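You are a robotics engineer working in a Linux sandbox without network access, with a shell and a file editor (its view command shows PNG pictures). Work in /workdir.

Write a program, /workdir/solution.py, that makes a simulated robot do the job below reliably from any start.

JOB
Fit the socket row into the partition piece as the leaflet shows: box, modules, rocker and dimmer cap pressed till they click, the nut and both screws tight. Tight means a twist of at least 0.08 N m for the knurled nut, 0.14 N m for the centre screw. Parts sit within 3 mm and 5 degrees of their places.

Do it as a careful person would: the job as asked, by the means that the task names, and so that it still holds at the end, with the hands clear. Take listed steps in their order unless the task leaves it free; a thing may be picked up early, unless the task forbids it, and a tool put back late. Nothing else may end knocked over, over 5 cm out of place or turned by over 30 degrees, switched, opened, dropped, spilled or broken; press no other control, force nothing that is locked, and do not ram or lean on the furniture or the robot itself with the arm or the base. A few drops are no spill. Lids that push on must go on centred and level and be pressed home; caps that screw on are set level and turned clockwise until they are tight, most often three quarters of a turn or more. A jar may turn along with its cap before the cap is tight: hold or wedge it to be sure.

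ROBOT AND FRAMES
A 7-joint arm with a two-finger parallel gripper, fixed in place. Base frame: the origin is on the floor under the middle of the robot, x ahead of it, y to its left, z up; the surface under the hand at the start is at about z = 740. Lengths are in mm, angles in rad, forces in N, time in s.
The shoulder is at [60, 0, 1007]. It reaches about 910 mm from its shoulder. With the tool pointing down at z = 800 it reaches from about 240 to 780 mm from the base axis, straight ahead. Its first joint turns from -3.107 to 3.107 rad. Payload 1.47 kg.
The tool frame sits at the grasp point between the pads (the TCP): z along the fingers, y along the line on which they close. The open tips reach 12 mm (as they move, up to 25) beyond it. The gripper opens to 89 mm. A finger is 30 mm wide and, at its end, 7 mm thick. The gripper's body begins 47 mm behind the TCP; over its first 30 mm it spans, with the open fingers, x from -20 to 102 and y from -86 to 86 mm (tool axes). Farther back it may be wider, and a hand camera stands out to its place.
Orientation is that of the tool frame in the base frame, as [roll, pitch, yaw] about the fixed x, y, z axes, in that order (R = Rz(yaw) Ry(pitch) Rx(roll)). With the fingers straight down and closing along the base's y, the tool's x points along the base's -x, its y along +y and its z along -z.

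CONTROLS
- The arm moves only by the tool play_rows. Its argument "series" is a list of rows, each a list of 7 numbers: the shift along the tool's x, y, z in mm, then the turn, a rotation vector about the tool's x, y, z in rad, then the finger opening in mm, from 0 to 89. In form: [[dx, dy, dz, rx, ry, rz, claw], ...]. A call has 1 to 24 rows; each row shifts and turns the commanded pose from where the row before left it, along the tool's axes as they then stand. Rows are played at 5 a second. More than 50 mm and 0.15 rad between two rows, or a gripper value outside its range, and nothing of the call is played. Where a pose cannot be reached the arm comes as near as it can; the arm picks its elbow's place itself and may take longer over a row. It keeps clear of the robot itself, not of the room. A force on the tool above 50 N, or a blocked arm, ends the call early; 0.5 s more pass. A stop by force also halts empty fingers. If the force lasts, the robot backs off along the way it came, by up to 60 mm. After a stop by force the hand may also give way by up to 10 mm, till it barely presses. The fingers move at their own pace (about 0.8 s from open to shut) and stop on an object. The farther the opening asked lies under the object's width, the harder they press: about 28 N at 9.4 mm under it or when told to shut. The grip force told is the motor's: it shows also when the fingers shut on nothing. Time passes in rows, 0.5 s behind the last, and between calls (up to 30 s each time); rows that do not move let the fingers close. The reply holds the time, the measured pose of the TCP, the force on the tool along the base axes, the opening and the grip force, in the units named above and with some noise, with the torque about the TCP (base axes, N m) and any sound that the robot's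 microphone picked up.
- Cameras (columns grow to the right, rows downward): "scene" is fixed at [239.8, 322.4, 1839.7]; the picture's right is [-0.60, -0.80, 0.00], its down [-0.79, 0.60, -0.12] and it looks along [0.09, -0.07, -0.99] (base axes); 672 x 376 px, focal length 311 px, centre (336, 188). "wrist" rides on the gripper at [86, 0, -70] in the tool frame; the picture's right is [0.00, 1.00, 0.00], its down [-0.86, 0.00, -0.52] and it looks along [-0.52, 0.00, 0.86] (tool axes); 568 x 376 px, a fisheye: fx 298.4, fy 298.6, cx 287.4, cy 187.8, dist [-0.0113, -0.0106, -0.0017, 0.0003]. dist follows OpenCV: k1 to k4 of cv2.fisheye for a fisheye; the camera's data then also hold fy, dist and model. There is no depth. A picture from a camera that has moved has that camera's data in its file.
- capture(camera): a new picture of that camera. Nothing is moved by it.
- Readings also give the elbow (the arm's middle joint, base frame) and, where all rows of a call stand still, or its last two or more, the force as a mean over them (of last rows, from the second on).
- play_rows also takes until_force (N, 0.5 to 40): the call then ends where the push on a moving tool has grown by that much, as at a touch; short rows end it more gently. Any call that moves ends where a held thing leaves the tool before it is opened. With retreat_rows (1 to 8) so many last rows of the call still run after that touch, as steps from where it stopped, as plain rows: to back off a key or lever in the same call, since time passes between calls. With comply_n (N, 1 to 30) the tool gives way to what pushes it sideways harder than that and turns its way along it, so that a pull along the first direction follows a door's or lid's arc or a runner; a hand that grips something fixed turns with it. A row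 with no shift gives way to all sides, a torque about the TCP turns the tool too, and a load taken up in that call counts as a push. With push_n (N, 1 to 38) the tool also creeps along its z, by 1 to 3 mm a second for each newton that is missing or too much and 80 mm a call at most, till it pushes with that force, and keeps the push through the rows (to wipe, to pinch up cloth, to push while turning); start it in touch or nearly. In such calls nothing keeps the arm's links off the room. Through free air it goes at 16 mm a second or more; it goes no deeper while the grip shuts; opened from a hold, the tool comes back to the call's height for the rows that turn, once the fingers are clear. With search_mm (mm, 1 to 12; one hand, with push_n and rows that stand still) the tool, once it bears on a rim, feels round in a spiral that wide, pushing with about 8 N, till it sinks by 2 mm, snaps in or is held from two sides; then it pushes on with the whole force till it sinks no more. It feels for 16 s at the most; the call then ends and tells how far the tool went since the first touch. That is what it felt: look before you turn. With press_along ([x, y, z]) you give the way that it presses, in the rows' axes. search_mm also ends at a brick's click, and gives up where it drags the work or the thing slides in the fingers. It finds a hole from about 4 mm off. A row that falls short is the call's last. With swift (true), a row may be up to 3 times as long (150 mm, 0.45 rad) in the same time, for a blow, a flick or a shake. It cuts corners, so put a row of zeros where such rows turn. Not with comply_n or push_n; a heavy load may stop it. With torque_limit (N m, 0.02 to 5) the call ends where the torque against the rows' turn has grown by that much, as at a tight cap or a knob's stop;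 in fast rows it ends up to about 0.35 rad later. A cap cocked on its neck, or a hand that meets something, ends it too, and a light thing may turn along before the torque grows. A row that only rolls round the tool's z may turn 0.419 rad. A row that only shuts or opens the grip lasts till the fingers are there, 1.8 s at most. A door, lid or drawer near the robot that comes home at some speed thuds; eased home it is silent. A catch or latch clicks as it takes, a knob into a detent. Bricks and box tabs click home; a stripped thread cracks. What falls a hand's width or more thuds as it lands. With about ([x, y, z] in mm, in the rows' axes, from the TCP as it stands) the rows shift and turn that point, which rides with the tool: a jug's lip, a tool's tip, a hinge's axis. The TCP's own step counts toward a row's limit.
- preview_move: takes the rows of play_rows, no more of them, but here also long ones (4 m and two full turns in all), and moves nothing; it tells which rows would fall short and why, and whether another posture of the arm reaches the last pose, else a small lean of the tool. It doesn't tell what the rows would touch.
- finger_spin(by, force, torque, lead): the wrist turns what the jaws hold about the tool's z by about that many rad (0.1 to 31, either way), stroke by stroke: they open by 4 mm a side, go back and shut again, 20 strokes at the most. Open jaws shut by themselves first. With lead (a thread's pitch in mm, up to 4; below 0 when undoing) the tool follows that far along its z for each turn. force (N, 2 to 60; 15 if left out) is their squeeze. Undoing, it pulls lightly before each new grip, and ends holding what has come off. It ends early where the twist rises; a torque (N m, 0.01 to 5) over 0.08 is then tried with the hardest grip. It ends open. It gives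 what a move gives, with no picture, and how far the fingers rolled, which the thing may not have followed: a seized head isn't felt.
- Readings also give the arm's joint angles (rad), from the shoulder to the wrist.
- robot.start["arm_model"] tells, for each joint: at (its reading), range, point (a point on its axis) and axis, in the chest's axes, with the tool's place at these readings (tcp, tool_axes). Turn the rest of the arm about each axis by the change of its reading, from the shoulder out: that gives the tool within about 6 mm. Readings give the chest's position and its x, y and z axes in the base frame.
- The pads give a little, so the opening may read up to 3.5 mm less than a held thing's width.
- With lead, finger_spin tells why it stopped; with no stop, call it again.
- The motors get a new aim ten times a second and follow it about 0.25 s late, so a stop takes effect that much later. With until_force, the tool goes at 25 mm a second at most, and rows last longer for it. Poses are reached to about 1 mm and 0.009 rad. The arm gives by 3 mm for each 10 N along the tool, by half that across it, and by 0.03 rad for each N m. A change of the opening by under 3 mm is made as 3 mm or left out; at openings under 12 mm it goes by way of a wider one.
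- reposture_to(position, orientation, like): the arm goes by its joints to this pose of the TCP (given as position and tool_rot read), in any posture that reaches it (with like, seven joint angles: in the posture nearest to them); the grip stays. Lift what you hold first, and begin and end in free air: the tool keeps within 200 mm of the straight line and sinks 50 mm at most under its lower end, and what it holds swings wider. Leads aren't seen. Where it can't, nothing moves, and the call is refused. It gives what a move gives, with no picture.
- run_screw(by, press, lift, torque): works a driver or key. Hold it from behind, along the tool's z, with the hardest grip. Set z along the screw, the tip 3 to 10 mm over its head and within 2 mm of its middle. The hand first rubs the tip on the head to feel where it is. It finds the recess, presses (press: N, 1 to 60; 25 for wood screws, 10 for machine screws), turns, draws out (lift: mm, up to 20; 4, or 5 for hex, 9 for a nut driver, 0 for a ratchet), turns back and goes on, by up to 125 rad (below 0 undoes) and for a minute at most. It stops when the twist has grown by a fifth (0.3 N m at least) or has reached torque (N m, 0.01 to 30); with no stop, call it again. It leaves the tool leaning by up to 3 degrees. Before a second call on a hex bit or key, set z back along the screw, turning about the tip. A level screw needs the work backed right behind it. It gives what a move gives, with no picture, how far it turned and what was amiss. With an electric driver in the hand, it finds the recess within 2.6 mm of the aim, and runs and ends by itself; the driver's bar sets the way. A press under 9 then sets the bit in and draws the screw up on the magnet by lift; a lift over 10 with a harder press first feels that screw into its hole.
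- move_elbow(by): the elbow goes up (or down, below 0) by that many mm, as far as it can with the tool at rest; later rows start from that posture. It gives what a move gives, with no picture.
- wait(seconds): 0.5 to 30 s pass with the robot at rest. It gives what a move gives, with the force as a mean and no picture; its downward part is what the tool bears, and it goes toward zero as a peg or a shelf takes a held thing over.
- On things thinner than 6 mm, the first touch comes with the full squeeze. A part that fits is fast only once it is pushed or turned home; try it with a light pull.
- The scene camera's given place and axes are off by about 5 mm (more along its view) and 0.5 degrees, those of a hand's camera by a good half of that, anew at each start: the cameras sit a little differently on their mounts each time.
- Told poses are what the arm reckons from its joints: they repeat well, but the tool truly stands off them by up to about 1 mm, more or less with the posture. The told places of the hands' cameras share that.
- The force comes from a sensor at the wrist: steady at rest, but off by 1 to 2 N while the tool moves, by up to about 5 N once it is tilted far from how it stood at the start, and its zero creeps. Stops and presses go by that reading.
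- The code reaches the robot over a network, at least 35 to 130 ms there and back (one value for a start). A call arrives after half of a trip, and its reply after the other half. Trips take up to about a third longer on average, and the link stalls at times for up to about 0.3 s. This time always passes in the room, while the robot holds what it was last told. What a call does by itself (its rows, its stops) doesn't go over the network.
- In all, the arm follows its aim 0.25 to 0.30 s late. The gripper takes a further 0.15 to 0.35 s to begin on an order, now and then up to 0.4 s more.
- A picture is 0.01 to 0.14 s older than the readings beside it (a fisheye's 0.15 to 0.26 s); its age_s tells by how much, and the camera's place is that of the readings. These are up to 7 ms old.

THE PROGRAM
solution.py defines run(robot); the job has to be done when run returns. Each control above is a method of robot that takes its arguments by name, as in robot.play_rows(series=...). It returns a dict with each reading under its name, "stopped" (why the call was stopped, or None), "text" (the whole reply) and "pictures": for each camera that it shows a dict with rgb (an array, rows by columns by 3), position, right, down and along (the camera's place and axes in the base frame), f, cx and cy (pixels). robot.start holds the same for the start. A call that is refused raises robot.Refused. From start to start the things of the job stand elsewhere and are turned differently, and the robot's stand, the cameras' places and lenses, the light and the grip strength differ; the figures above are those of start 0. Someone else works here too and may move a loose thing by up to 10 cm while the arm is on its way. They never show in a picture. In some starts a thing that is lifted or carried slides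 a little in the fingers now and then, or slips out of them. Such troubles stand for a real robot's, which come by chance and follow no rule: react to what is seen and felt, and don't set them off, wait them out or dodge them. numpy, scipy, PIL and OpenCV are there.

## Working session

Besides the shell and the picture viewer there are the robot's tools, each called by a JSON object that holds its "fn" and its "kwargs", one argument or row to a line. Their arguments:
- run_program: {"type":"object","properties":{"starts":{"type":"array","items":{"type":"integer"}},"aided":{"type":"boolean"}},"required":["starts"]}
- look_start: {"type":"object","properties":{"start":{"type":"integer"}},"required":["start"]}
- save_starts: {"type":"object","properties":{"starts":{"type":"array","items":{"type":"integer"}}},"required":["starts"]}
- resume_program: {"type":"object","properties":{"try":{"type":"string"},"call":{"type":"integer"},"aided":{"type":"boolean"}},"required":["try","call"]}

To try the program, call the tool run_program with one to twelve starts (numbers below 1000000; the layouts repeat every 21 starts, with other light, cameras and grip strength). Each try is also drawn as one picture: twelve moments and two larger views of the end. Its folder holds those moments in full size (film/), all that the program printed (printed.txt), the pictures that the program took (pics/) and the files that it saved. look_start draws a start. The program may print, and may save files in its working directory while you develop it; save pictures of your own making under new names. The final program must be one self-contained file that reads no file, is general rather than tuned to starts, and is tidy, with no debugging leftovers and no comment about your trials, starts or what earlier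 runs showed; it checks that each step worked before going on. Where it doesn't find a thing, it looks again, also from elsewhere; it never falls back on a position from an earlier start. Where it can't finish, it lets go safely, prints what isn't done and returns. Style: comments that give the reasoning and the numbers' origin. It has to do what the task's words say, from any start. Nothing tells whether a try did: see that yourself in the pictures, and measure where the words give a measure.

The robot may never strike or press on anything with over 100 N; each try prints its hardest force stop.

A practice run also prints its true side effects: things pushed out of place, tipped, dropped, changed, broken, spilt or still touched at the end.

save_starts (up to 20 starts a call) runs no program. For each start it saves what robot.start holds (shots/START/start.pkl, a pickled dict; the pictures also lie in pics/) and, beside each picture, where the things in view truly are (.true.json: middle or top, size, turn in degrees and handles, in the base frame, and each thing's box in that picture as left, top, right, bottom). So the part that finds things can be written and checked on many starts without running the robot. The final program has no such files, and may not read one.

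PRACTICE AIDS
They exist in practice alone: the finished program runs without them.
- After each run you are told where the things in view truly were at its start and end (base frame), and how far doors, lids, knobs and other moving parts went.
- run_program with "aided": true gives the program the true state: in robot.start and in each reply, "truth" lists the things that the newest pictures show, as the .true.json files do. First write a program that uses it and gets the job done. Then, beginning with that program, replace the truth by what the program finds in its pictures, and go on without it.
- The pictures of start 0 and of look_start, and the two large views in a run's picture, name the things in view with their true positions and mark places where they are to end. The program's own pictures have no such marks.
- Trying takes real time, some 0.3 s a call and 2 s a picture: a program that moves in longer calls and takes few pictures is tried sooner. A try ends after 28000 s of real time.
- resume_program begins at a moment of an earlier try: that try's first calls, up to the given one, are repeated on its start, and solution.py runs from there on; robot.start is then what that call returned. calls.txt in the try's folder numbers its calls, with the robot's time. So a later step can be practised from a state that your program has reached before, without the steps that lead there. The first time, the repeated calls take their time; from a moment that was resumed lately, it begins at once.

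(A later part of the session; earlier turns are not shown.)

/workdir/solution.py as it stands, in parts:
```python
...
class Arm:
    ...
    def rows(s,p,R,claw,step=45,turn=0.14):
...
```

View /workdir/v/a.png

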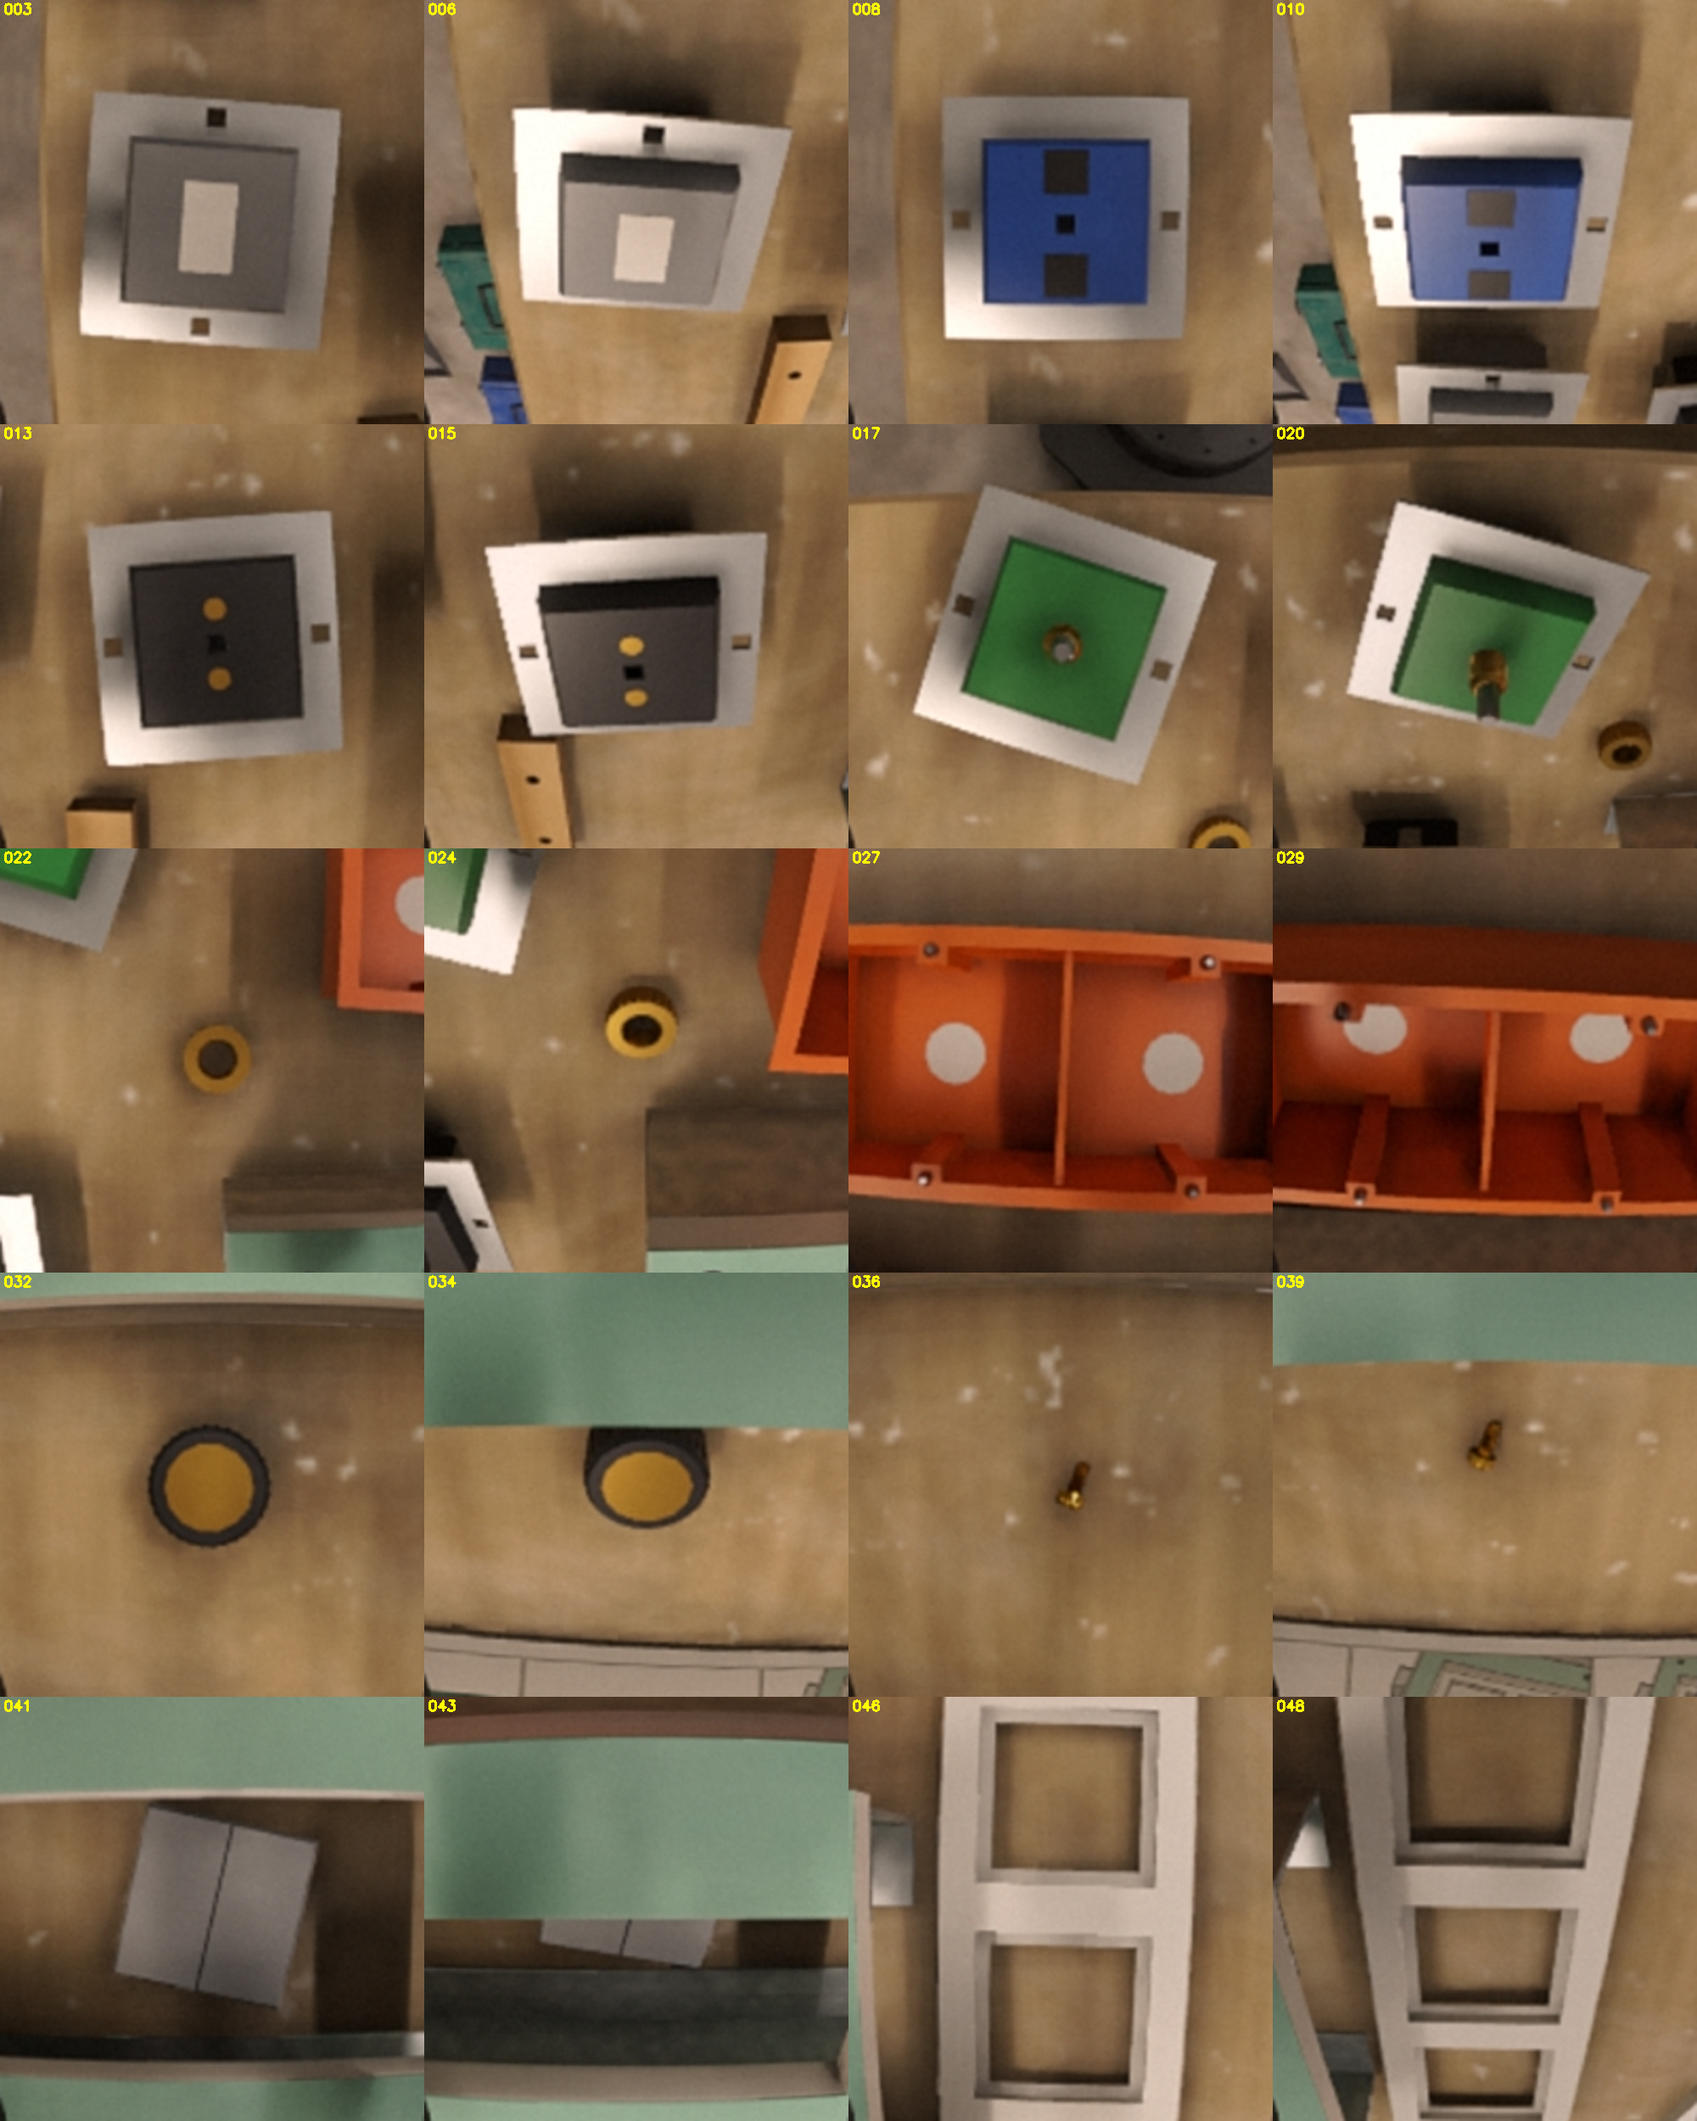

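```bash
cd /workdir; cat > dev/base.py <<'E'
import numpy as np, cv2, pickle, time
from scipy.spatial.transform import Rotation as Rot

def rpy(R): return Rot.from_matrix(R).as_euler('xyz')
def mat(e): return Rot.from_euler('xyz',e).as_matrix()
def rotv(v): return cv2.Rodrigues(np.asarray(v,float))[0]
def logr(R): return Rot.from_matrix(R).as_rotvec()
def wrap(a,per=2*np.pi): return (a+per/2)%per-per/2
def down(yaw): return rotv([0,0,yaw])@np.diag([-1.,1.,-1.])
CAM=np.array([86.,0,-70])
def look_pose(target,dist,yaw,pitch):
    f=np.array([np.cos(yaw),np.sin(yaw),0])
    al=f*np.cos(pitch)-np.array([0,0,1])*np.sin(pitch)
    R=down(yaw)@rotv([0,-(np.radians(58.85)-pitch),0])
    return np.array(target,float)-al*dist-R@CAM,R
class Kin:
    def __init__(s,start):
        m=start['arm_model']; C=np.array(start['chest axes']).T; o=np.array(start['chest position'])
        s.q0=np.array(m['at']); s.lim=np.array(m['range'])
        s.pt=np.array(m['point'])@C.T+o; s.ax=np.array(m['axis'])@C.T
        s.ax/=np.linalg.norm(s.ax,axis=1)[:,None]
        s.p0=C@m['tcp']+o; s.R0=Rot.from_matrix(C@np.array(m['tool_axes']).T).as_matrix()
    def fk(s,q):
        R=np.eye(3); t=np.zeros(3); P=[];A=[]
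        for i in range(7):
            P.append(R@s.pt[i]+t); A.append(R@s.ax[i])
            Ri=rotv(s.ax[i]*(q[i]-s.q0[i])); t=t+R@(s.pt[i]-Ri@s.pt[i]); R=R@Ri
        return R@s.p0+t,R@s.R0,np.array(P),np.array(A)
    def ik(s,p,R,q=None,j3=0.):
        if q is None:
            az=np.arctan2(p[1],p[0]-60); yaw=np.arctan2(-R[0,1],R[1,1])
            q=[az,0.2,j3,1.6,0,1.3,wrap(az-yaw+np.pi)]
        q=np.array(q,float); q[2]=j3; free=[0,1,3,4,5,6]
        for k in range(60):
            pk,Rk,P,A=s.fk(q)
            e=np.r_[(p-pk)/300,logr(R@Rk.T)]
            if np.abs(e).max()<1e-4: break
            J=np.c_[np.cross(A,pk-P)/300,A].T[:,free]
            d=J.T@np.linalg.solve(J@J.T+1e-4*np.eye(6),e)
            q[free]+=d*min(1,0.4/np.abs(d).max())
        else: return None
        q[6]=wrap(q[6])
        return q if np.all(q>s.lim[:,0]+0.05) and np.all(q<s.lim[:,1]-0.05) else None
class Arm:
    def __init__(s,robot):
        s.r=robot; s.last=robot.start; s.claw=89; s.n=0; s.kin=Kin(robot.start); s.log=[]
    @property
    def p(s): return np.array(s.last['position'],float)
    @property
    def R(s): return mat(s.last['tool_rot'])
    @property
    def q(s): return np.array(s.last['joint angles'],float)
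    def play(s,poses,still=0,**kw):
        p0,R0=s.p,s.R; rows=[]
        for p,R in poses:
            rows.append([*map(float,R0.T@(p-p0)),*map(float,logr(R0.T@R)),float(s.claw)]); p0,R0=p,R
        rows+=[[0.]*6+[float(s.claw)]]*still
        s.last=s.r.play_rows(series=rows,**kw); return s.last
    def go(s,p,R=None,claw=None,step=45,turn=0.14,still=0,**kw):
        if R is None: R=s.R
        if claw is not None: s.claw=claw
        p=np.array(p,float)
        for k in range(5):
            p0,R0=s.p,s.R; w=logr(R0.T@R)
            n=int(max(1,np.ceil(np.linalg.norm(p-p0)/step),np.ceil(np.linalg.norm(w)/turn)))
            s.play([(p0+(p-p0)*i/n,R0@rotv(w*i/n)) for i in range(1,min(n,24-still)+1)],still,**kw)
            if n<=24-still or s.last['stopped']: break
        return s.last
    def travel(s,p,R):
        p=np.array(p,float); qt=s.kin.ik(p,R)
        if qt is None: print('no ik',p); return False
        for k in range(6):
            q0,p0,R0=s.q,s.p,s.R
            if abs(qt[6]-q0[6])<1 and np.linalg.norm(p-p0)<150: s.go(p,R); return True
            c=np.array([60,0,0.]); a0,a1=[np.arctan2(v[1],v[0]-60) for v in (p0,p)]; r0,r1=[np.hypot(v[1],v[0]-60) for v in (p0,p)]
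            e0=logr(s.kin.fk(q0)[1].T@R0)
            def at(t):
                a=a0+(a1-a0)*t; r=r0+(r1-r0)*t
                return np.array([60+r*np.cos(a),r*np.sin(a),p0[2]+(p[2]-p0[2])*t]),s.kin.fk(q0+(qt-q0)*t)[1]@rotv(e0*(1-t))
            F=[at(t) for t in np.linspace(0,1,13)]
            n=int(np.ceil(12*max(max(np.linalg.norm(b[0]-a[0])/45,np.linalg.norm(logr(a[1].T@b[1]))/0.135) for a,b in zip(F,F[1:]))))
            s.play([at(i/n) for i in range(1,min(n,24)+1)])
            if n<=24 or s.last['stopped']: break
        return True
    def snap(s,cam='wrist',tag=''):
        r=s.r.capture(camera=cam)
        s.log.append(dict(pic=r['pictures'][cam],p=s.p,R=s.R,q=s.q,truth=r.get('truth'),tag=tag,cam=cam,width=s.last['width']))
        return r
E
cat dev/base.py > solution.py; cat >> solution.py <<'E'
def run(robot):
    a=Arm(robot)
    np.set_printoptions(precision=3,suppress=True)
    def rep(p,R,t): print(t,'err',a.p-p,logr(R.T@a.R),'q',a.q,a.last['time_s'],a.last['stopped'])
    for p,yaw in (([450,0,1000],np.pi),([450,200,950],np.pi/2),([600,-200,900],-np.pi/2),([350,-200,900],np.pi)):
        p=np.array(p,float); R=down(yaw); t=time.time()
        a.travel(p,R); rep(p,R,'travel'); print(a.kin.ik(p,R),time.time()-t)
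        a.play([],2); rep(p,R,'still')
        a.play([],2); rep(p,R,'still')
        for k in range(4):
            a.go(p,R); rep(p,R,'fix')
        for d in (0.2,0.2,-0.2,0.5,-0.5):
            a.play([(a.p+[d,d,d],a.R)]); rep(p,R,'step %.1f'%d)
    t=time.time(); r=a.snap(); print(r['pictures']['wrist']['position'],a.p,a.last['tool_rot'],time.time()-t)
    print(a.last['text'])
E
```

```text
(no output)
```

{"fn": "run_program", "kwargs": {
  "starts": [6]
}}

```text
start 6: the program ran to its end; ended at 55 s after 49 calls; force stops 0; side effects: none; picture: runs/006_start6/film.png
truly, at the start (base frame, mm): four-way frame middle [453.0, 260.0, 746.0], turned -2.0 degrees; socket cover middle [327.0, 377.0, 747.0], turned -55.0 degrees; data cover middle [726.0, 338.0, 747.0], turned 28.0 degrees; dimmer cover middle [616.0, 375.0, 744.0], turned 160.0 degrees; cavity box middle [337.0, 44.0, 765.0], turned -93.0 degrees; power module middle [460.0, -221.0, 759.0], turned -176.0 degrees; data module middle [340.0, -322.0, 759.0], turned 179.0 degrees; switch module middle [445.0, -323.0, 759.0], turned -95.0 degrees; dimmer module middle [306.0, -187.0, 770.0], turned -18.0 degrees; switch rocker middle [492.0, 120.0, 747.0], turned -13.0 degrees; knurled nut middle [383.0, -132.0, 744.0], turned 20.0 degrees; dimmer cap middle [619.0, -23.0, 751.0], turned -52.0 degrees; socket row leaflet middle [822.0, 21.0, 873.0], turned -94.0 degrees
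truly, at the end (base frame, mm): four-way frame middle [453.0, 260.0, 746.0], turned -2.0 degrees; socket cover middle [327.0, 377.0, 747.0], turned -55.0 degrees; data cover middle [726.0, 338.0, 747.0], turned 28.0 degrees; dimmer cover middle [616.0, 375.0, 744.0], turned 160.0 degrees; cavity box middle [337.0, 44.0, 765.0], turned -93.0 degrees; power module middle [460.0, -221.0, 759.0], turned -176.0 degrees; data module middle [340.0, -322.0, 759.0], turned 179.0 degrees; switch module middle [445.0, -323.0, 759.0], turned -95.0 degrees; dimmer module middle [306.0, -187.0, 770.0], turned -18.0 degrees; switch rocker middle [492.0, 120.0, 747.0], turned -13.0 degrees; knurled nut middle [383.0, -132.0, 744.0], turned 20.0 degrees; dimmer cap middle [619.0, -23.0, 751.0], turned -52.0 degrees; centre screw middle [484.0, 18.0, 744.0], turned 135.0 degrees
truly, parts that move: way bar (green end pushed in: it drives in; red: o slides from -5 (shut) to 5 (open) mm: 5 at the start, 5 to 5 on the way, 5 at the end; electric cross screwdriver shaft turns from 0 (shut) to 360 (open) degrees: -0 at the start, -0 to -0 on the way, -0 at the end
p 0.2 err [ 0.4  0.4 -0.1] [-0.004  0.    -0.   ] q [-0.801  0.466  0.534  1.689 -0.265  1.056 -1.754] 38.7 None
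step 0.2 err [ 0.4  0.4 -0.1] [-0.004  0.    -0.   ] q [-0.801  0.466  0.534  1.689 -0.265  1.056 -1.754] 39.5 None
step -0.2 err [ 0.4  0.4 -0.1] [-0.004  0.    -0.   ] q [-0.801  0.466  0.534  1.689 -0.265  1.056 -1.754] 40.3 None
step 0.5 err [1.1 1.  0.6] [-0.004  0.    -0.   ] q [-0.799  0.466  0.534  1.686 -0.265  1.059 -1.752] 41.1 None
step -0.5 err [ 0.4  0.3 -0.7] [-0.004  0.    -0.   ] q [-0.801  0.466  0.534  1.688 -0.265  1.058 -1.754] 41.9 None
travel err [0.8 0.1 1. ] [ 0.002 -0.    -0.002] q [-0.944 -0.325  0.333  2.553  0.134  0.901 -0.712] 45.2 None
[-0.604 -0.307  0.     2.559  0.     0.89  -0.604] 1.6049785614013672
still err [ 1.  -0.2  0.9] [ 0.002 -0.002 -0.004] q [-0.944 -0.321  0.333  2.55   0.133  0.902 -0.712] 46.2 None
still err [ 1.  -0.2  0.9] [ 0.002 -0.002 -0.004] q [-0.944 -0.321  0.333  2.55   0.133  0.902 -0.712] 47.2 None
fix err [-0.4  0.  -0.1] [ 0.002 -0.002  0.005] q [-0.946 -0.323  0.332  2.557  0.133  0.901 -0.707] 48.0 None
fix err [-0.5  0.2  0. ] [-0.004  0.003 -0.003] q [-0.942 -0.332  0.33   2.564  0.134  0.89  -0.716] 48.8 None
fix err [ 0.2 -0.9 -0.1] [ 0.002 -0.002 -0.004] q [-0.944 -0.319  0.332  2.552  0.131  0.899 -0.714] 49.6 None
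fix err [0.3 0.6 0. ] [ 0.002 -0.002  0.005] q [-0.942 -0.323  0.333  2.555  0.133  0.901 -0.703] 50.4 None
step 0.2 err [0.3 0.5 0. ] [ 0.002 -0.002  0.005] q [-0.942 -0.323  0.333  2.555  0.133  0.901 -0.703] 51.3 None
step 0.2 err [0.3 0.5 0. ] [ 0.002 -0.002  0.005] q [-0.942 -0.323  0.333  2.555  0.133  0.901 -0.703] 52.1 None
step -0.2 err [0.3 0.5 0. ] [ 0.002 -0.002  0.005] q [-0.942 -0.323  0.333  2.555  0.133  0.901 -0.703] 52.9 None
step 0.5 err [0.9 1.2 1.4] [ 0.002 -0.002  0.005] q [-0.941 -0.325  0.335  2.553  0.134  0.904 -0.702] 53.7 None
step -0.5 err [0.2 0.7 0. ] [ 0.002 -0.002  0.005] q [-0.942 -0.323  0.332  2.555  0.133  0.901 -0.703] 54.5 None
[ 435.8 -200.7  968.7] [ 350.2 -199.3  900. ] [-3.14, 0.002, -0.005] 0.8953955173492432
time_s: 54.5
position: [350.2, -199.3, 900.0]
tool_rot: [-3.14, 0.002, -0.005]
contact_force: [-0.2, -0.2, 0.0]
moment: [0.03, -0.02, 0.0]
width: 88.8
grasp_force: 0.1
joint angles: [-0.942, -0.323, 0.332, 2.555, 0.133, 0.901, -0.703]
elbow: [47.1, 46.8, 1301.1]
joints allow a turn about the tool's z of: [4.538, -2.443]
chest position: [0.0, 0.0, 1007.0]
chest axes: [[1.0, 0.0, 0.0], [0.0, 1.0, 0.0], [0.0, 0.0, 1.0]]
```

```bash
cd /workdir; cat runs/006*/printed.txt | head -30
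```

```text
travel err [-0.2  0.3 -0.8] [ 0.003  0.002 -0.   ] q [-0.208 -0.293  0.187  2.244  0.059  1.185 -0.051] 5.4 None
[-0.    -0.287  0.     2.241  0.     1.188 -0.   ] 3.2078659534454346
still err [-0.2  0.5 -1.1] [ 0.006 -0.002  0.002] q [-0.208 -0.291  0.185  2.243  0.061  1.189 -0.052] 6.4 None
still err [-0.3  0.5 -1.2] [ 0.006 -0.002  0.002] q [-0.208 -0.291  0.185  2.243  0.061  1.189 -0.052] 7.5 None
fix err [ 0.4 -0.1 -0.1] [-0.002  0.005  0.002] q [-0.208 -0.295  0.187  2.244  0.058  1.183 -0.049] 8.3 None
fix err [ 0.  -0.7 -0.2] [-0.007 -0.     0.002] q [-0.208 -0.293  0.19   2.241  0.051  1.19  -0.044] 9.1 None
fix err [0.1 0.5 0.8] [ 0.004 -0.002 -0.007] q [-0.206 -0.293  0.183  2.238  0.061  1.194 -0.059] 9.9 None
fix err [-1.  -0.4 -0.2] [ 0.006 -0.002  0.002] q [-0.208 -0.295  0.183  2.243  0.061  1.19  -0.054] 10.7 None
step 0.2 err [-0.1  0.5 -0.2] [ 0.006 -0.002  0.002] q [-0.206 -0.291  0.185  2.239  0.061  1.192 -0.051] 11.5 None
step 0.2 err [-0.2  0.4 -0.2] [ 0.006 -0.002  0.002] q [-0.206 -0.291  0.185  2.241  0.061  1.19  -0.052] 12.3 None
step -0.2 err [-0.2  0.4 -0.2] [ 0.006 -0.002  0.002] q [-0.206 -0.291  0.185  2.241  0.061  1.19  -0.052] 13.2 None
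step 0.5 err [-0.2  0.4 -0.2] [ 0.006 -0.002  0.002] q [-0.206 -0.291  0.185  2.241  0.061  1.19  -0.052] 14.0 None
step -0.5 err [-0.2  0.4 -0.2] [ 0.006 -0.002  0.002] q [-0.206 -0.291  0.185  2.241  0.061  1.19  -0.052] 14.8 None
travel err [ 0.  -0.3 -1.5] [0.002 0.01  0.001] q [-0.166 -0.099  0.627  2.185  0.056  1.04   2.004] 17.8 None
[ 0.474 -0.084  0.     2.186  0.     1.04   2.044] 1.5307796001434326
still err [ 0.  -0.7 -1.4] [0.002 0.01  0.   ] q [-0.166 -0.101  0.625  2.187  0.058  1.04   1.998] 18.8 None
still err [ 0.1 -0.7 -1.4] [0.002 0.01  0.   ] q [-0.166 -0.101  0.625  2.187  0.058  1.04   1.998] 19.8 None
fix err [-0.2 -0.3  0.9] [ 0.002 -0.002  0.   ] q [-0.166 -0.108  0.62   2.187  0.075  1.04   1.984] 20.6 None
fix err [ 0.3  0.  -0.3] [ 0.002 -0.002  0.   ] q [-0.166 -0.105  0.621  2.187  0.072  1.038  1.988] 21.5 None
fix err [ 0.5  0.4 -0.2] [ 0.002 -0.002  0.   ] q [-0.166 -0.103  0.621  2.185  0.072  1.038  1.988] 22.3 None
fix err [-1.   0.5 -0.1] [-0.004  0.005  0.   ] q [-0.164 -0.101  0.623  2.182  0.066  1.049  1.995] 23.1 None
step 0.2 err [-0.9  0.4  0. ] [-0.004  0.003  0.   ] q [-0.164 -0.101  0.623  2.182  0.066  1.049  1.995] 23.9 None
step 0.2 err [-0.9  0.4  0. ] [-0.004  0.003  0.   ] q [-0.164 -0.101  0.623  2.182  0.066  1.049  1.995] 24.7 None
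step -0.2 err [-0.9  0.4  0. ] [-0.004  0.003  0.   ] q [-0.164 -0.101  0.623  2.182  0.066  1.049  1.995] 25.5 None
step 0.5 err [0.  1.2 1. ] [-0.004  0.003  0.   ] q [-0.164 -0.098  0.625  2.176  0.065  1.051  1.997] 26.3 None
step -0.5 err [-1.   0.4 -0.2] [-0.006  0.003  0.   ] q [-0.164 -0.101  0.623  2.182  0.066  1.049  1.995] 27.2 None
travel err [ 0.7  0.3 -0.7] [-0.002  0.002 -0.002] q [-0.803  0.468  0.536  1.686 -0.265  1.059 -1.756] 32.6 None
[-0.355  0.413  0.     1.692  0.     1.037 -1.926] 3.4353127479553223
still err [ 0.7  0.5 -0.2] [-0.004  0.    -0.   ] q [-0.801  0.466  0.534  1.688 -0.265  1.058 -1.752] 33.6 None
still err [ 0.7  0.5 -0.3] [-0.002  0.    -0.   ] q [-0.801  0.466  0.534  1.688 -0.265  1.058 -1.752] 34.6 None
```

```bash
cd /workdir; cat dev/base.py > solution.py; cat >> solution.py <<'E'
def run(robot):
    a=Arm(robot)
    np.set_printoptions(precision=4,suppress=True)
    p=np.array([450,0,950.]); R=down(np.pi+0.5)
    a.travel(p,R); a.play([],2)
    def st(row,n,t):
        print(t)
        for i in range(n):
            a.last=robot.play_rows(series=[row+[89]]); print(a.p,logr(R.T@a.R).round(3),a.last['tool_rot'])
    st([0.25,0,0,0,0,0],10,'x')
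    st([0,0,0.25,0,0,0],8,'z')
    st([0,0,0,0,0,0.003],8,'rz')
    st([0,0,0,0.003,0,0],8,'rx')
    r=a.snap(); print(r['pictures']['wrist'])
E
sed -i "s/print(r\['pictures'\]\['wrist'\])/print({k:v for k,v in r['pictures']['wrist'].items() if k!='rgb'})/" solution.py
```

```text
(no output)
```

{"fn": "run_program", "kwargs": {
  "starts": [6]
}}

```text
start 6: the program ran to its end; ended at 36 s after 38 calls; force stops 0; side effects: none; picture: runs/007_start6/film.png
truly, at the start (base frame, mm): four-way frame middle [453.0, 260.0, 746.0], turned -2.0 degrees; socket cover middle [327.0, 377.0, 747.0], turned -55.0 degrees; data cover middle [726.0, 338.0, 747.0], turned 28.0 degrees; dimmer cover middle [616.0, 375.0, 744.0], turned 160.0 degrees; cavity box middle [337.0, 44.0, 765.0], turned -93.0 degrees; power module middle [460.0, -221.0, 759.0], turned -176.0 degrees; data module middle [340.0, -322.0, 759.0], turned 179.0 degrees; switch module middle [445.0, -323.0, 759.0], turned -95.0 degrees; dimmer module middle [306.0, -187.0, 770.0], turned -18.0 degrees; switch rocker middle [492.0, 120.0, 747.0], turned -13.0 degrees; knurled nut middle [383.0, -132.0, 744.0], turned 20.0 degrees; dimmer cap middle [619.0, -23.0, 751.0], turned -52.0 degrees; socket row leaflet middle [822.0, 21.0, 873.0], turned -94.0 degrees
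truly, at the end (base frame, mm): four-way frame middle [453.0, 260.0, 746.0], turned -2.0 degrees; socket cover middle [327.0, 377.0, 747.0], turned -55.0 degrees; data cover middle [726.0, 338.0, 747.0], turned 28.0 degrees; dimmer cover middle [616.0, 375.0, 744.0], turned 160.0 degrees; cavity box middle [337.0, 44.0, 765.0], turned -93.0 degrees; power module middle [460.0, -221.0, 759.0], turned -176.0 degrees; data module middle [340.0, -322.0, 759.0], turned 179.0 degrees; switch module middle [445.0, -323.0, 759.0], turned -95.0 degrees; dimmer module middle [306.0, -187.0, 770.0], turned -18.0 degrees; switch rocker middle [492.0, 120.0, 747.0], turned -13.0 degrees; knurled nut middle [383.0, -132.0, 744.0], turned 20.0 degrees; dimmer cap middle [619.0, -23.0, 751.0], turned -52.0 degrees; centre screw middle [484.0, 18.0, 744.0], turned 135.0 degrees; centre screw middle [632.0, 84.0, 744.0], turned 157.0 degrees; socket row leaflet middle [822.0, 21.0, 873.0], turned -94.0 degrees
1]
[450.1   0.2 950.6] [ 0.004  0.003 -0.001] [-3.138, -0.003, 0.501]
[450.    0.1 950.7] [ 0.004  0.005 -0.001] [-3.138, -0.005, 0.501]
[450.1   0.1 950.7] [ 0.004  0.005 -0.001] [-3.138, -0.005, 0.501]
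[450.    0.1 950.6] [ 0.004  0.003 -0.001] [-3.138, -0.003, 0.501]
[450.    0.1 950.6] [ 0.004  0.003 -0.001] [-3.138, -0.003, 0.501]
[451.5   0.4 950.8] [ 0.004  0.003 -0.001] [-3.138, -0.003, 0.501]
[451.4   0.4 950.7] [ 0.004  0.005 -0.001] [-3.138, -0.005, 0.501]
[451.5   0.4 950.7] [ 0.004  0.005 -0.001] [-3.138, -0.005, 0.501]
[451.5   0.4 950.7] [ 0.004  0.005 -0.001] [-3.138, -0.005, 0.501]
z
[451.5   0.4 950.7] [ 0.004  0.005 -0.001] [-3.138, -0.005, 0.501]
[451.5   0.5 949.7] [ 0.004  0.003 -0.001] [-3.138, -0.003, 0.501]
[451.6   0.5 949.7] [ 0.004  0.005 -0.001] [-3.138, -0.005, 0.501]
[451.6   0.5 949.7] [ 0.004  0.005 -0.001] [-3.138, -0.005, 0.501]
[451.6   0.5 949.7] [ 0.004  0.005 -0.001] [-3.138, -0.005, 0.501]
[451.6   0.5 949.7] [ 0.004  0.005 -0.001] [-3.138, -0.005, 0.501]
[451.4   0.3 948.7] [ 0.004  0.003 -0.001] [-3.138, -0.003, 0.501]
[451.4   0.2 948.7] [ 0.004  0.005 -0.001] [-3.138, -0.005, 0.501]
rz
[451.4   0.2 948.7] [ 0.004  0.005 -0.001] [-3.138, -0.005, 0.501]
[451.4   0.3 948.7] [ 0.004  0.005 -0.001] [-3.138, -0.005, 0.501]
[451.4   0.2 948.7] [0.004 0.005 0.008] [-3.138, -0.005, 0.492]
[451.4   0.2 948.7] [0.004 0.005 0.008] [-3.138, -0.005, 0.492]
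[451.4   0.2 948.7] [0.004 0.005 0.008] [-3.138, -0.005, 0.492]
[451.4   0.2 948.7] [0.004 0.006 0.016] [-3.138, -0.006, 0.484]
[451.4   0.3 948.7] [0.004 0.006 0.016] [-3.138, -0.006, 0.484]
[451.4   0.3 948.7] [0.004 0.006 0.016] [-3.138, -0.006, 0.484]
rx
[451.4   0.3 948.7] [0.004 0.006 0.016] [-3.138, -0.006, 0.484]
[451.4   0.2 948.7] [0.004 0.006 0.016] [-3.138, -0.006, 0.484]
[451.4   0.1 948.8] [0.012 0.002 0.017] [-3.13, -0.002, 0.483]
[451.4   0.2 948.7] [0.012 0.002 0.017] [-3.13, -0.002, 0.483]
[451.4   0.2 948.7] [0.012 0.002 0.017] [-3.13, -0.002, 0.483]
[451.6  -0.  948.8] [ 0.021 -0.002  0.017] [-3.121, 0.002, 0.483]
[451.5   0.1 948.7] [ 0.021 -0.002  0.017] [-3.121, 0.002, 0.483]
[451.5  -0.  948.8] [0.032 0.004 0.017] [-3.11, -0.004, 0.483]
{'position': array([ 528.3,   37.6, 1018. ]), 'right': array([ 0.4637, -0.8854, -0.032 ]), 'down': array([-0.7529, -0.4128,  0.5126]), 'along': array([-0.4671, -0.2136, -0.8581]), 'f': 298.4, 'cx': 287.4, 'cy': 187.8, 'fy': 298.6, 'dist': array([-0.0113, -0.0106, -0.0017,  0.0003]), 'model': 'fisheye', 'age_s': 0.209}
```

```bash
cd /workdir; cat dev/base.py > solution.py; cat >> solution.py <<'E'
def run(robot):
    a=Arm(robot)
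    np.set_printoptions(precision=3,suppress=True,linewidth=200)
    p=np.array([560,370,900.]); R=down(np.pi)
    a.travel(p,R); a.play([],2)
    def st(row,n,t):
        out=[]
        for i in range(n):
            a.last=robot.play_rows(series=[row+[89]]); out.append(a.p-p)
        print(t); print(np.array(out).T)
    st([0.34,0,0,0,0,0],18,'x')
    st([0,0.34,0,0,0,0],18,'y')
    st([-0.34,0,0,0,0,0],18,'-x')
    p=np.array([480,380,900.])
    for w in (89,70,55,45,30,20,8,0):
        a.go([480,380,775],R,claw=w,still=6)
        r=a.go([480,380,740],R,until_force=3,step=2)
        z=a.p[2]; f=r['contact_force']; s=r['stopped']
        r2=robot.wait(seconds=0.5); a.last=r2
        print(w,r['width'],z,f,s,r2['position'],r2['contact_force'],r2['moment'])
        a.go([480,380,775],R)
    print(r['text'])
    # push on the partition from its left end
    a.go([470,230,830],R); a.go([470,230,818],R); a.snap()
    r=a.go([470,170,818],R,until_force=15,step=3); print(r['text']); a.go([470,230,818],R); a.snap()
    a.go([470,230,900],R)
E
```

```text
(no output)
```

{"fn": "run_program", "kwargs": {
  "starts": [6]
}}

```text
start 6: the program ran to its end; ended at 107 s after 95 calls; force stops 0; side effects: none; picture: runs/008_start6/film.png
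truly, at the start (base frame, mm): four-way frame middle [453.0, 260.0, 746.0], turned -2.0 degrees; socket cover middle [327.0, 377.0, 747.0], turned -55.0 degrees; data cover middle [726.0, 338.0, 747.0], turned 28.0 degrees; dimmer cover middle [616.0, 375.0, 744.0], turned 160.0 degrees; cavity box middle [337.0, 44.0, 765.0], turned -93.0 degrees; power module middle [460.0, -221.0, 759.0], turned -176.0 degrees; data module middle [340.0, -322.0, 759.0], turned 179.0 degrees; switch module middle [445.0, -323.0, 759.0], turned -95.0 degrees; dimmer module middle [306.0, -187.0, 770.0], turned -18.0 degrees; switch rocker middle [492.0, 120.0, 747.0], turned -13.0 degrees; knurled nut middle [383.0, -132.0, 744.0], turned 20.0 degrees; dimmer cap middle [619.0, -23.0, 751.0], turned -52.0 degrees; socket row leaflet middle [822.0, 21.0, 873.0], turned -94.0 degrees
truly, at the end (base frame, mm): four-way frame middle [453.0, 260.0, 746.0], turned -2.0 degrees; socket cover middle [327.0, 377.0, 747.0], turned -55.0 degrees; data cover middle [726.0, 338.0, 747.0], turned 28.0 degrees; dimmer cover middle [616.0, 375.0, 744.0], turned 160.0 degrees; cavity box middle [337.0, 44.0, 765.0], turned -93.0 degrees; power module middle [460.0, -221.0, 759.0], turned -176.0 degrees; data module middle [340.0, -322.0, 759.0], turned 179.0 degrees; switch module middle [445.0, -323.0, 759.0], turned -95.0 degrees; dimmer module middle [306.0, -187.0, 770.0], turned -18.0 degrees; switch rocker middle [492.0, 120.0, 747.0], turned -13.0 degrees; dimmer cap middle [619.0, -23.0, 751.0], turned -52.0 degrees; centre screw middle [484.0, 18.0, 744.0], turned 135.0 degrees; centre screw middle [632.0, 84.0, 744.0], turned 157.0 degrees; electric cross screwdriver middle [595.0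, 479.0, 899.0], turned 0.0 degrees; electric cross screwdriver shaft middle [595.0, 480.0, 795.0], turned to -0.0 degrees (shut 0.0, open 360.0); cross screwdriver middle [400.0, 484.0, 755.0], turned -1.0 degrees
truly, parts that move: way bar (green end pushed in: it drives in; red: o slides from -5 (shut) to 5 (open) mm: 5 at the start, 5 to 5 on the way, 5 at the end; electric cross screwdriver shaft turns from 0 (shut) to 360 (open) degrees: -0 at the start, -0 to -0 on the way, -0 at the end
 changed by as much as was asked; the commanded pose now lies on the row's line, as far along as the tool got [479.6, 379.7, 762.6] [-0.1, -0.3, 0.2] [0.04, -0.01, 0.0]
45 44.8 763.9 [-0.4, -0.5, 0.6] stopped in row 8: the force on the tool changed by as much as was asked; the commanded pose now lies on the row's line, as far along as the tool got [480.1, 380.6, 763.9] [-0.2, -0.4, 0.2] [0.05, -0.02, 0.0]
30 30.0 765.3 [0.0, -0.7, 0.7] stopped in row 7: the force on the tool changed by as much as was asked; the commanded pose now lies on the row's line, as far along as the tool got [480.6, 380.3, 765.3] [-0.1, -0.3, 0.3] [0.04, -0.01, 0.01]
20 20.0 765.6 [-0.2, -0.6, 0.7] stopped in row 7: the force on the tool changed by as much as was asked; the commanded pose now lies on the row's line, as far along as the tool got [480.2, 379.0, 765.5] [-0.2, -0.1, 0.2] [0.01, -0.02, 0.0]
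8 8.1 765.3 [-0.2, -0.3, 0.8] stopped in row 8: the force on the tool changed by as much as was asked; the commanded pose now lies on the row's line, as far along as the tool got [480.2, 380.3, 765.4] [-0.1, -0.3, 0.4] [0.05, -0.01, 0.0]
0 0.0 764.7 [-0.3, -0.5, 0.7] stopped in row 8: the force on the tool changed by as much as was asked; the commanded pose now lies on the row's line, as far along as the tool got [480.3, 380.1, 764.7] [-0.3, -0.1, 0.3] [0.02, -0.03, 0.0]
time_s: 99.0
position: [480.3, 380.1, 764.7]
tool_rot: [-3.141, -0.007, -0.002]
contact_force: [-0.3, -0.5, 0.7]
moment: [0.04, -0.02, 0.0]
width: 0.0
grasp_force: 22.8
joint angles: [0.134, 0.738, 0.689, 1.805, -0.627, 0.824, 1.138]
elbow: [281.1, 62.9, 1197.0]
joints allow a turn about the tool's z of: [2.967, -4.363]
chest position: [0.0, 0.0, 1007.0]
chest axes: [[1.0, 0.0, 0.0], [0.0, 1.0, 0.0], [0.0, 0.0, 1.0]]
stopped in row 8: the force on the tool changed by as much as was asked; the commanded pose now lies on the row's line, as far along as the tool got
time_s: 105.4
position: [470.2, 223.1, 818.9]
tool_rot: [-3.138, -0.007, 0.0]
contact_force: [0.0, 0.5, 0.2]
moment: [0.03, 0.0, 0.0]
width: 0.0
grasp_force: 22.4
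joint angles: [-0.363, 0.332, 0.873, 2.234, -0.387, 0.719, 0.778]
elbow: [192.9, -7.1, 1273.2]
joints allow a turn about the tool's z of: [2.443, -4.363]
chest position: [0.0, 0.0, 1007.0]
chest axes: [[1.0, 0.0, 0.0], [0.0, 1.0, 0.0], [0.0, 0.0, 1.0]]
stopped in row 7: the force on the tool changed by as much as was asked; the commanded pose now lies on the row's line, as far along as the tool got
```

```bash
cd /workdir; cat runs/008*/printed.txt | head -22
```

```text
x
[[ 0.   0.7  1.6  1.5  1.4  1.5  2.9  2.1  3.1  2.9  3.6  3.5  3.5  4.4  4.3  5.   4.9  5.6]
 [-0.3  0.2 -0.4 -0.3 -0.3 -0.3 -0.5  0.1 -0.8 -0.6  0.1  0.2  0.1 -0.8 -0.7  0.2  0.2 -0.4]
 [ 0.5  0.3  0.5  0.5  0.5  0.5  0.2  0.3  0.2  0.1  0.2  0.2  0.3  0.2  0.1  0.1  0.2  0.4]]
y
[[ 5.6  5.6  5.6  5.1  5.2  6.   5.8  5.2  5.3  5.3  6.1  6.   5.4  5.5  5.4  6.1  5.3  5.3]
 [-0.4 -0.4 -0.4 -1.2 -1.3 -1.9 -1.7 -2.5 -2.6 -2.6 -3.4 -3.3 -4.2 -4.2 -4.2 -4.9 -5.6 -5.7]
 [ 0.2  0.3  0.3  0.3  0.2  0.3  0.2  0.3  0.3  0.3  0.3  0.3  0.4  0.4  0.4  0.4  0.3  0.2]]
-x
[[ 5.3  5.3  5.3  4.   4.   4.   4.   4.   2.5  2.6  2.6  2.6  1.6  1.2  1.3  1.3  1.3  0.4]
 [-5.7 -5.7 -5.7 -5.4 -5.5 -5.5 -5.5 -5.5 -5.7 -5.7 -5.7 -5.7 -4.8 -5.8 -5.7 -5.7 -5.7 -4.8]
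 [ 0.2  0.2  0.2  0.3  0.2  0.2  0.2  0.2  0.3  0.3  0.3  0.3  0.1  0.3  0.3  0.3  0.3  0.2]]
89 88.8 752.8 [-0.3, -0.8, 1.6] stopped in row 14: the force on the tool changed by as much as was asked; the commanded pose now lies on the row's line, as far along as the tool got [480.1, 379.8, 752.8] [-0.2, -0.5, 1.1] [0.02, -0.03, 0.01]
70 69.9 759.1 [-0.3, -0.5, 0.7] stopped in row 10: the force on the tool changed by as much as was asked; the commanded pose now lies on the row's line, as far along as the tool got [480.0, 381.2, 759.1] [-0.1, -0.2, 0.5] [0.02, -0.02, 0.0]
55 54.8 762.6 [-0.2, -0.2, 0.6] stopped in row 9: the force on the tool changed by as much as was asked; the commanded pose now lies on the row's line, as far along as the tool got [479.6, 379.7, 762.6] [-0.1, -0.3, 0.2] [0.04, -0.01, 0.0]
45 44.8 763.9 [-0.4, -0.5, 0.6] stopped in row 8: the force on the tool changed by as much as was asked; the commanded pose now lies on the row's line, as far along as the tool got [480.1, 380.6, 763.9] [-0.2, -0.4, 0.2] [0.05, -0.02, 0.0]
30 30.0 765.3 [0.0, -0.7, 0.7] stopped in row 7: the force on the tool changed by as much as was asked; the commanded pose now lies on the row's line, as far along as the tool got [480.6, 380.3, 765.3] [-0.1, -0.3, 0.3] [0.04, -0.01, 0.01]
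20 20.0 765.6 [-0.2, -0.6, 0.7] stopped in row 7: the force on the tool changed by as much as was asked; the commanded pose now lies on the row's line, as far along as the tool got [480.2, 379.0, 765.5] [-0.2, -0.1, 0.2] [0.01, -0.02, 0.0]
8 8.1 765.3 [-0.2, -0.3, 0.8] stopped in row 8: the force on the tool changed by as much as was asked; the commanded pose now lies on the row's line, as far along as the tool got [480.2, 380.3, 765.4] [-0.1, -0.3, 0.4] [0.05, -0.01, 0.0]
0 0.0 764.7 [-0.3, -0.5, 0.7] stopped in row 8: the force on the tool changed by as much as was asked; the commanded pose now lies on the row's line, as far along as the tool got [480.3, 380.1, 764.7] [-0.3, -0.1, 0.3] [0.02, -0.03, 0.0]
time_s: 99.0
position: [480.3, 380.1, 764.7]
```

```bash
cd /workdir; cat dev/base.py > solution.py; cat >> solution.py <<'E'
def run(robot):
    a=Arm(robot)
    T={t['name']:t for t in robot.start['truth']}
    box=np.array(T['cavity box']['centre']); fr=np.array(T['four-way frame']['centre'])
    d=fr-box; b=np.round((np.arctan2(d[1],d[0])-np.radians(66))/(np.pi/4))*np.pi/4
    f=np.array([np.cos(b),np.sin(b),0]); l=np.array([-f[1],f[0],0])
    o=box*[1,1,0]+f*120+[0,0,740]
    a.go([*a.p[:2],1060])
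    S=[]
    for i,(u,v) in enumerate([(-40,330),(-40,110),(-40,-110),(-40,-330),(130,-330),(130,-110),(130,110),(130,330)]):
        h=330 if v<300 else 400
        p,R=look_pose(o+f*u+l*v,h,b+np.pi,np.radians(90 if u<0 else 100))
        a.travel(p,R); a.play([],1); r=a.snap(); S+=[t for t in r['truth'] if t['name']=='centre screw']
        if i==3: a.snap('scene')
    for v,pit in ((-60,55),(60,55)):
        p,R=look_pose(o+l*v,300,b+np.pi+np.sign(v)*np.pi/2,np.radians(pit))
        if a.travel(p,R): a.play([],1); r=a.snap(); S+=[t for t in r['truth'] if t['name']=='centre screw']
    pickle.dump(dict(log=a.log,b=b,o=o,start=dict(robot.start)),open('log.pkl','wb'))
E
```

```text
(no output)
```

{"fn": "run_program", "kwargs": {
  "starts": [0,1],
  "aided": true
}}

```text
start 0: the program ran to its end; ended at 39 s after 33 calls; force stops 0; side effects: none; picture: runs/009_start0/film.png
truly, at the start (base frame, mm): four-way frame middle [301.0, 491.0, 746.0], turned 45.0 degrees; socket cover middle [133.0, 484.0, 747.0], turned -127.0 degrees; data cover middle [477.0, 686.0, 747.0], turned 157.0 degrees; dimmer cover middle [196.0, 547.0, 744.0], turned 127.0 degrees; cavity box middle [406.0, 239.0, 765.0], turned -42.0 degrees; power module middle [619.0, 126.0, 759.0], turned 34.0 degrees; data module middle [634.0, -10.0, 759.0], turned -53.0 degrees; switch module middle [703.0, 211.0, 759.0], turned -46.0 degrees; dimmer module middle [549.0, 42.0, 770.0], turned 34.0 degrees; switch rocker middle [260.0, 603.0, 747.0], turned -18.0 degrees; knurled nut middle [857.0, 166.0, 744.0], turned 60.0 degrees; dimmer cap middle [678.0, 303.0, 751.0], turned 79.0 degrees; cross screwdriver middle [112.0, 592.0, 755.0], turned 47.0 degrees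; blank module middle [44.0, 621.0, 779.0], turned -45.0 degrees; electric cross screwdriver middle [259.0, 724.0, 899.0], turned 45.0 degrees; way bar (green end pushed in: it drives in; red: o middle [262.0, 721.0, 848.0], slid to 5.0 (shut -5.0, open 5.0)
truly, at the end (base frame, mm): four-way frame middle [301.0, 491.0, 746.0], turned 45.0 degrees; socket cover middle [133.0, 484.0, 747.0], turned -127.0 degrees; data cover middle [477.0, 686.0, 747.0], turned 157.0 degrees; dimmer cover middle [196.0, 547.0, 744.0], turned 127.0 degrees; cavity box middle [406.0, 239.0, 765.0], turned -42.0 degrees; power module middle [619.0, 126.0, 759.0], turned 34.0 degrees; data module middle [634.0, -10.0, 759.0], turned -53.0 degrees; switch module middle [703.0, 211.0, 759.0], turned -46.0 degrees; dimmer module middle [549.0, 42.0, 770.0], turned 34.0 degrees; switch rocker middle [260.0, 603.0, 747.0], turned -18.0 degrees; knurled nut middle [857.0, 166.0, 744.0], turned 60.0 degrees; dimmer cap middle [678.0, 303.0, 751.0], turned 79.0 degrees; electric cross screwdriver middle [259.0, 724.0, 899.0], turned 45.0 degrees; socket row leaflet middle [722.0, 534.0, 873.0], turned -61.0 degrees; tool block middle [258.0, 725.0, 775.0], turned 45.0 degrees; cross screwdriver middle [112.0, 592.0, 755.0], turned 47.0 degrees
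truly, parts that move: way bar (green end pushed in: it drives in; red: o slides from -5 (shut) to 5 (open) mm: 5 at the start, 5 to 5 on the way, 5 at the end

start 1: the program ran to its end; ended at 36 s after 33 calls; force stops 0; side effects: none; picture: runs/009_start1/film.png
truly, at the start (base frame, mm): four-way frame middle [434.0, 228.0, 746.0], turned -9.0 degrees; socket cover middle [342.0, 369.0, 747.0], turned -72.0 degrees; data cover middle [620.0, 341.0, 747.0], turned -100.0 degrees; dimmer cover middle [489.0, 343.0, 744.0], turned -99.0 degrees; cavity box middle [341.0, -58.0, 765.0], turned -87.0 degrees; power module middle [457.0, -218.0, 759.0], turned -164.0 degrees; data module middle [349.0, -361.0, 759.0], turned -89.0 degrees; switch module middle [454.0, -336.0, 759.0], turned 72.0 degrees; dimmer module middle [335.0, -261.0, 770.0], turned -95.0 degrees; switch rocker middle [622.0, 113.0, 747.0], turned -2.0 degrees; knurled nut middle [638.0, -395.0, 744.0], turned 67.0 degrees; dimmer cap middle [503.0, -30.0, 751.0], turned -130.0 degrees; centre screw middle [575.0, -358.0, 744.0], turned 142.0 degrees; electric cross screwdriver middle [595.0, 429.0, 899.0], turned 0.0 degrees; way bar (green end pushed in: it drives in; red: o middle [595.0, 424.0, 848.0], slid to 5.0 (shut -5.0, open 5.0); cross screwdriver middle [399.0, 443.0, 755.0], turned 0.0 degrees
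truly, at the end (base frame, mm): four-way frame middle [434.0, 228.0, 746.0], turned -9.0 degrees; socket cover middle [342.0, 369.0, 747.0], turned -72.0 degrees; data cover middle [620.0, 341.0, 747.0], turned -100.0 degrees; dimmer cover middle [489.0, 343.0, 744.0], turned -99.0 degrees; cavity box middle [341.0, -58.0, 765.0], turned -87.0 degrees; power module middle [457.0, -218.0, 759.0], turned -164.0 degrees; data module middle [349.0, -361.0, 759.0], turned -89.0 degrees; switch module middle [454.0, -336.0, 759.0], turned 72.0 degrees; dimmer module middle [335.0, -261.0, 770.0], turned -95.0 degrees; switch rocker middle [622.0, 113.0, 747.0], turned -2.0 degrees; knurled nut middle [638.0, -395.0, 744.0], turned 67.0 degrees; dimmer cap middle [503.0, -30.0, 751.0], turned -130.0 degrees; socket row leaflet middle [805.0, 26.0, 873.0], turned -81.0 degrees; electric cross screwdriver middle [595.0, 429.0, 899.0], turned 0.0 degrees; tool block middle [595.0, 430.0, 775.0], turned 0.0 degrees; cross screwdriver middle [399.0, 443.0, 755.0], turned 0.0 degrees
truly, parts that move: way bar (green end pushed in: it drives in; red: o slides from -5 (shut) to 5 (open) mm: 5 at the start, 5 to 5 on the way, 5 at the end; electric cross screwdriver shaft turns from 0 (shut) to 360 (open) degrees: -0 at the start, -0 to -0 on the way, -0 at the end
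```

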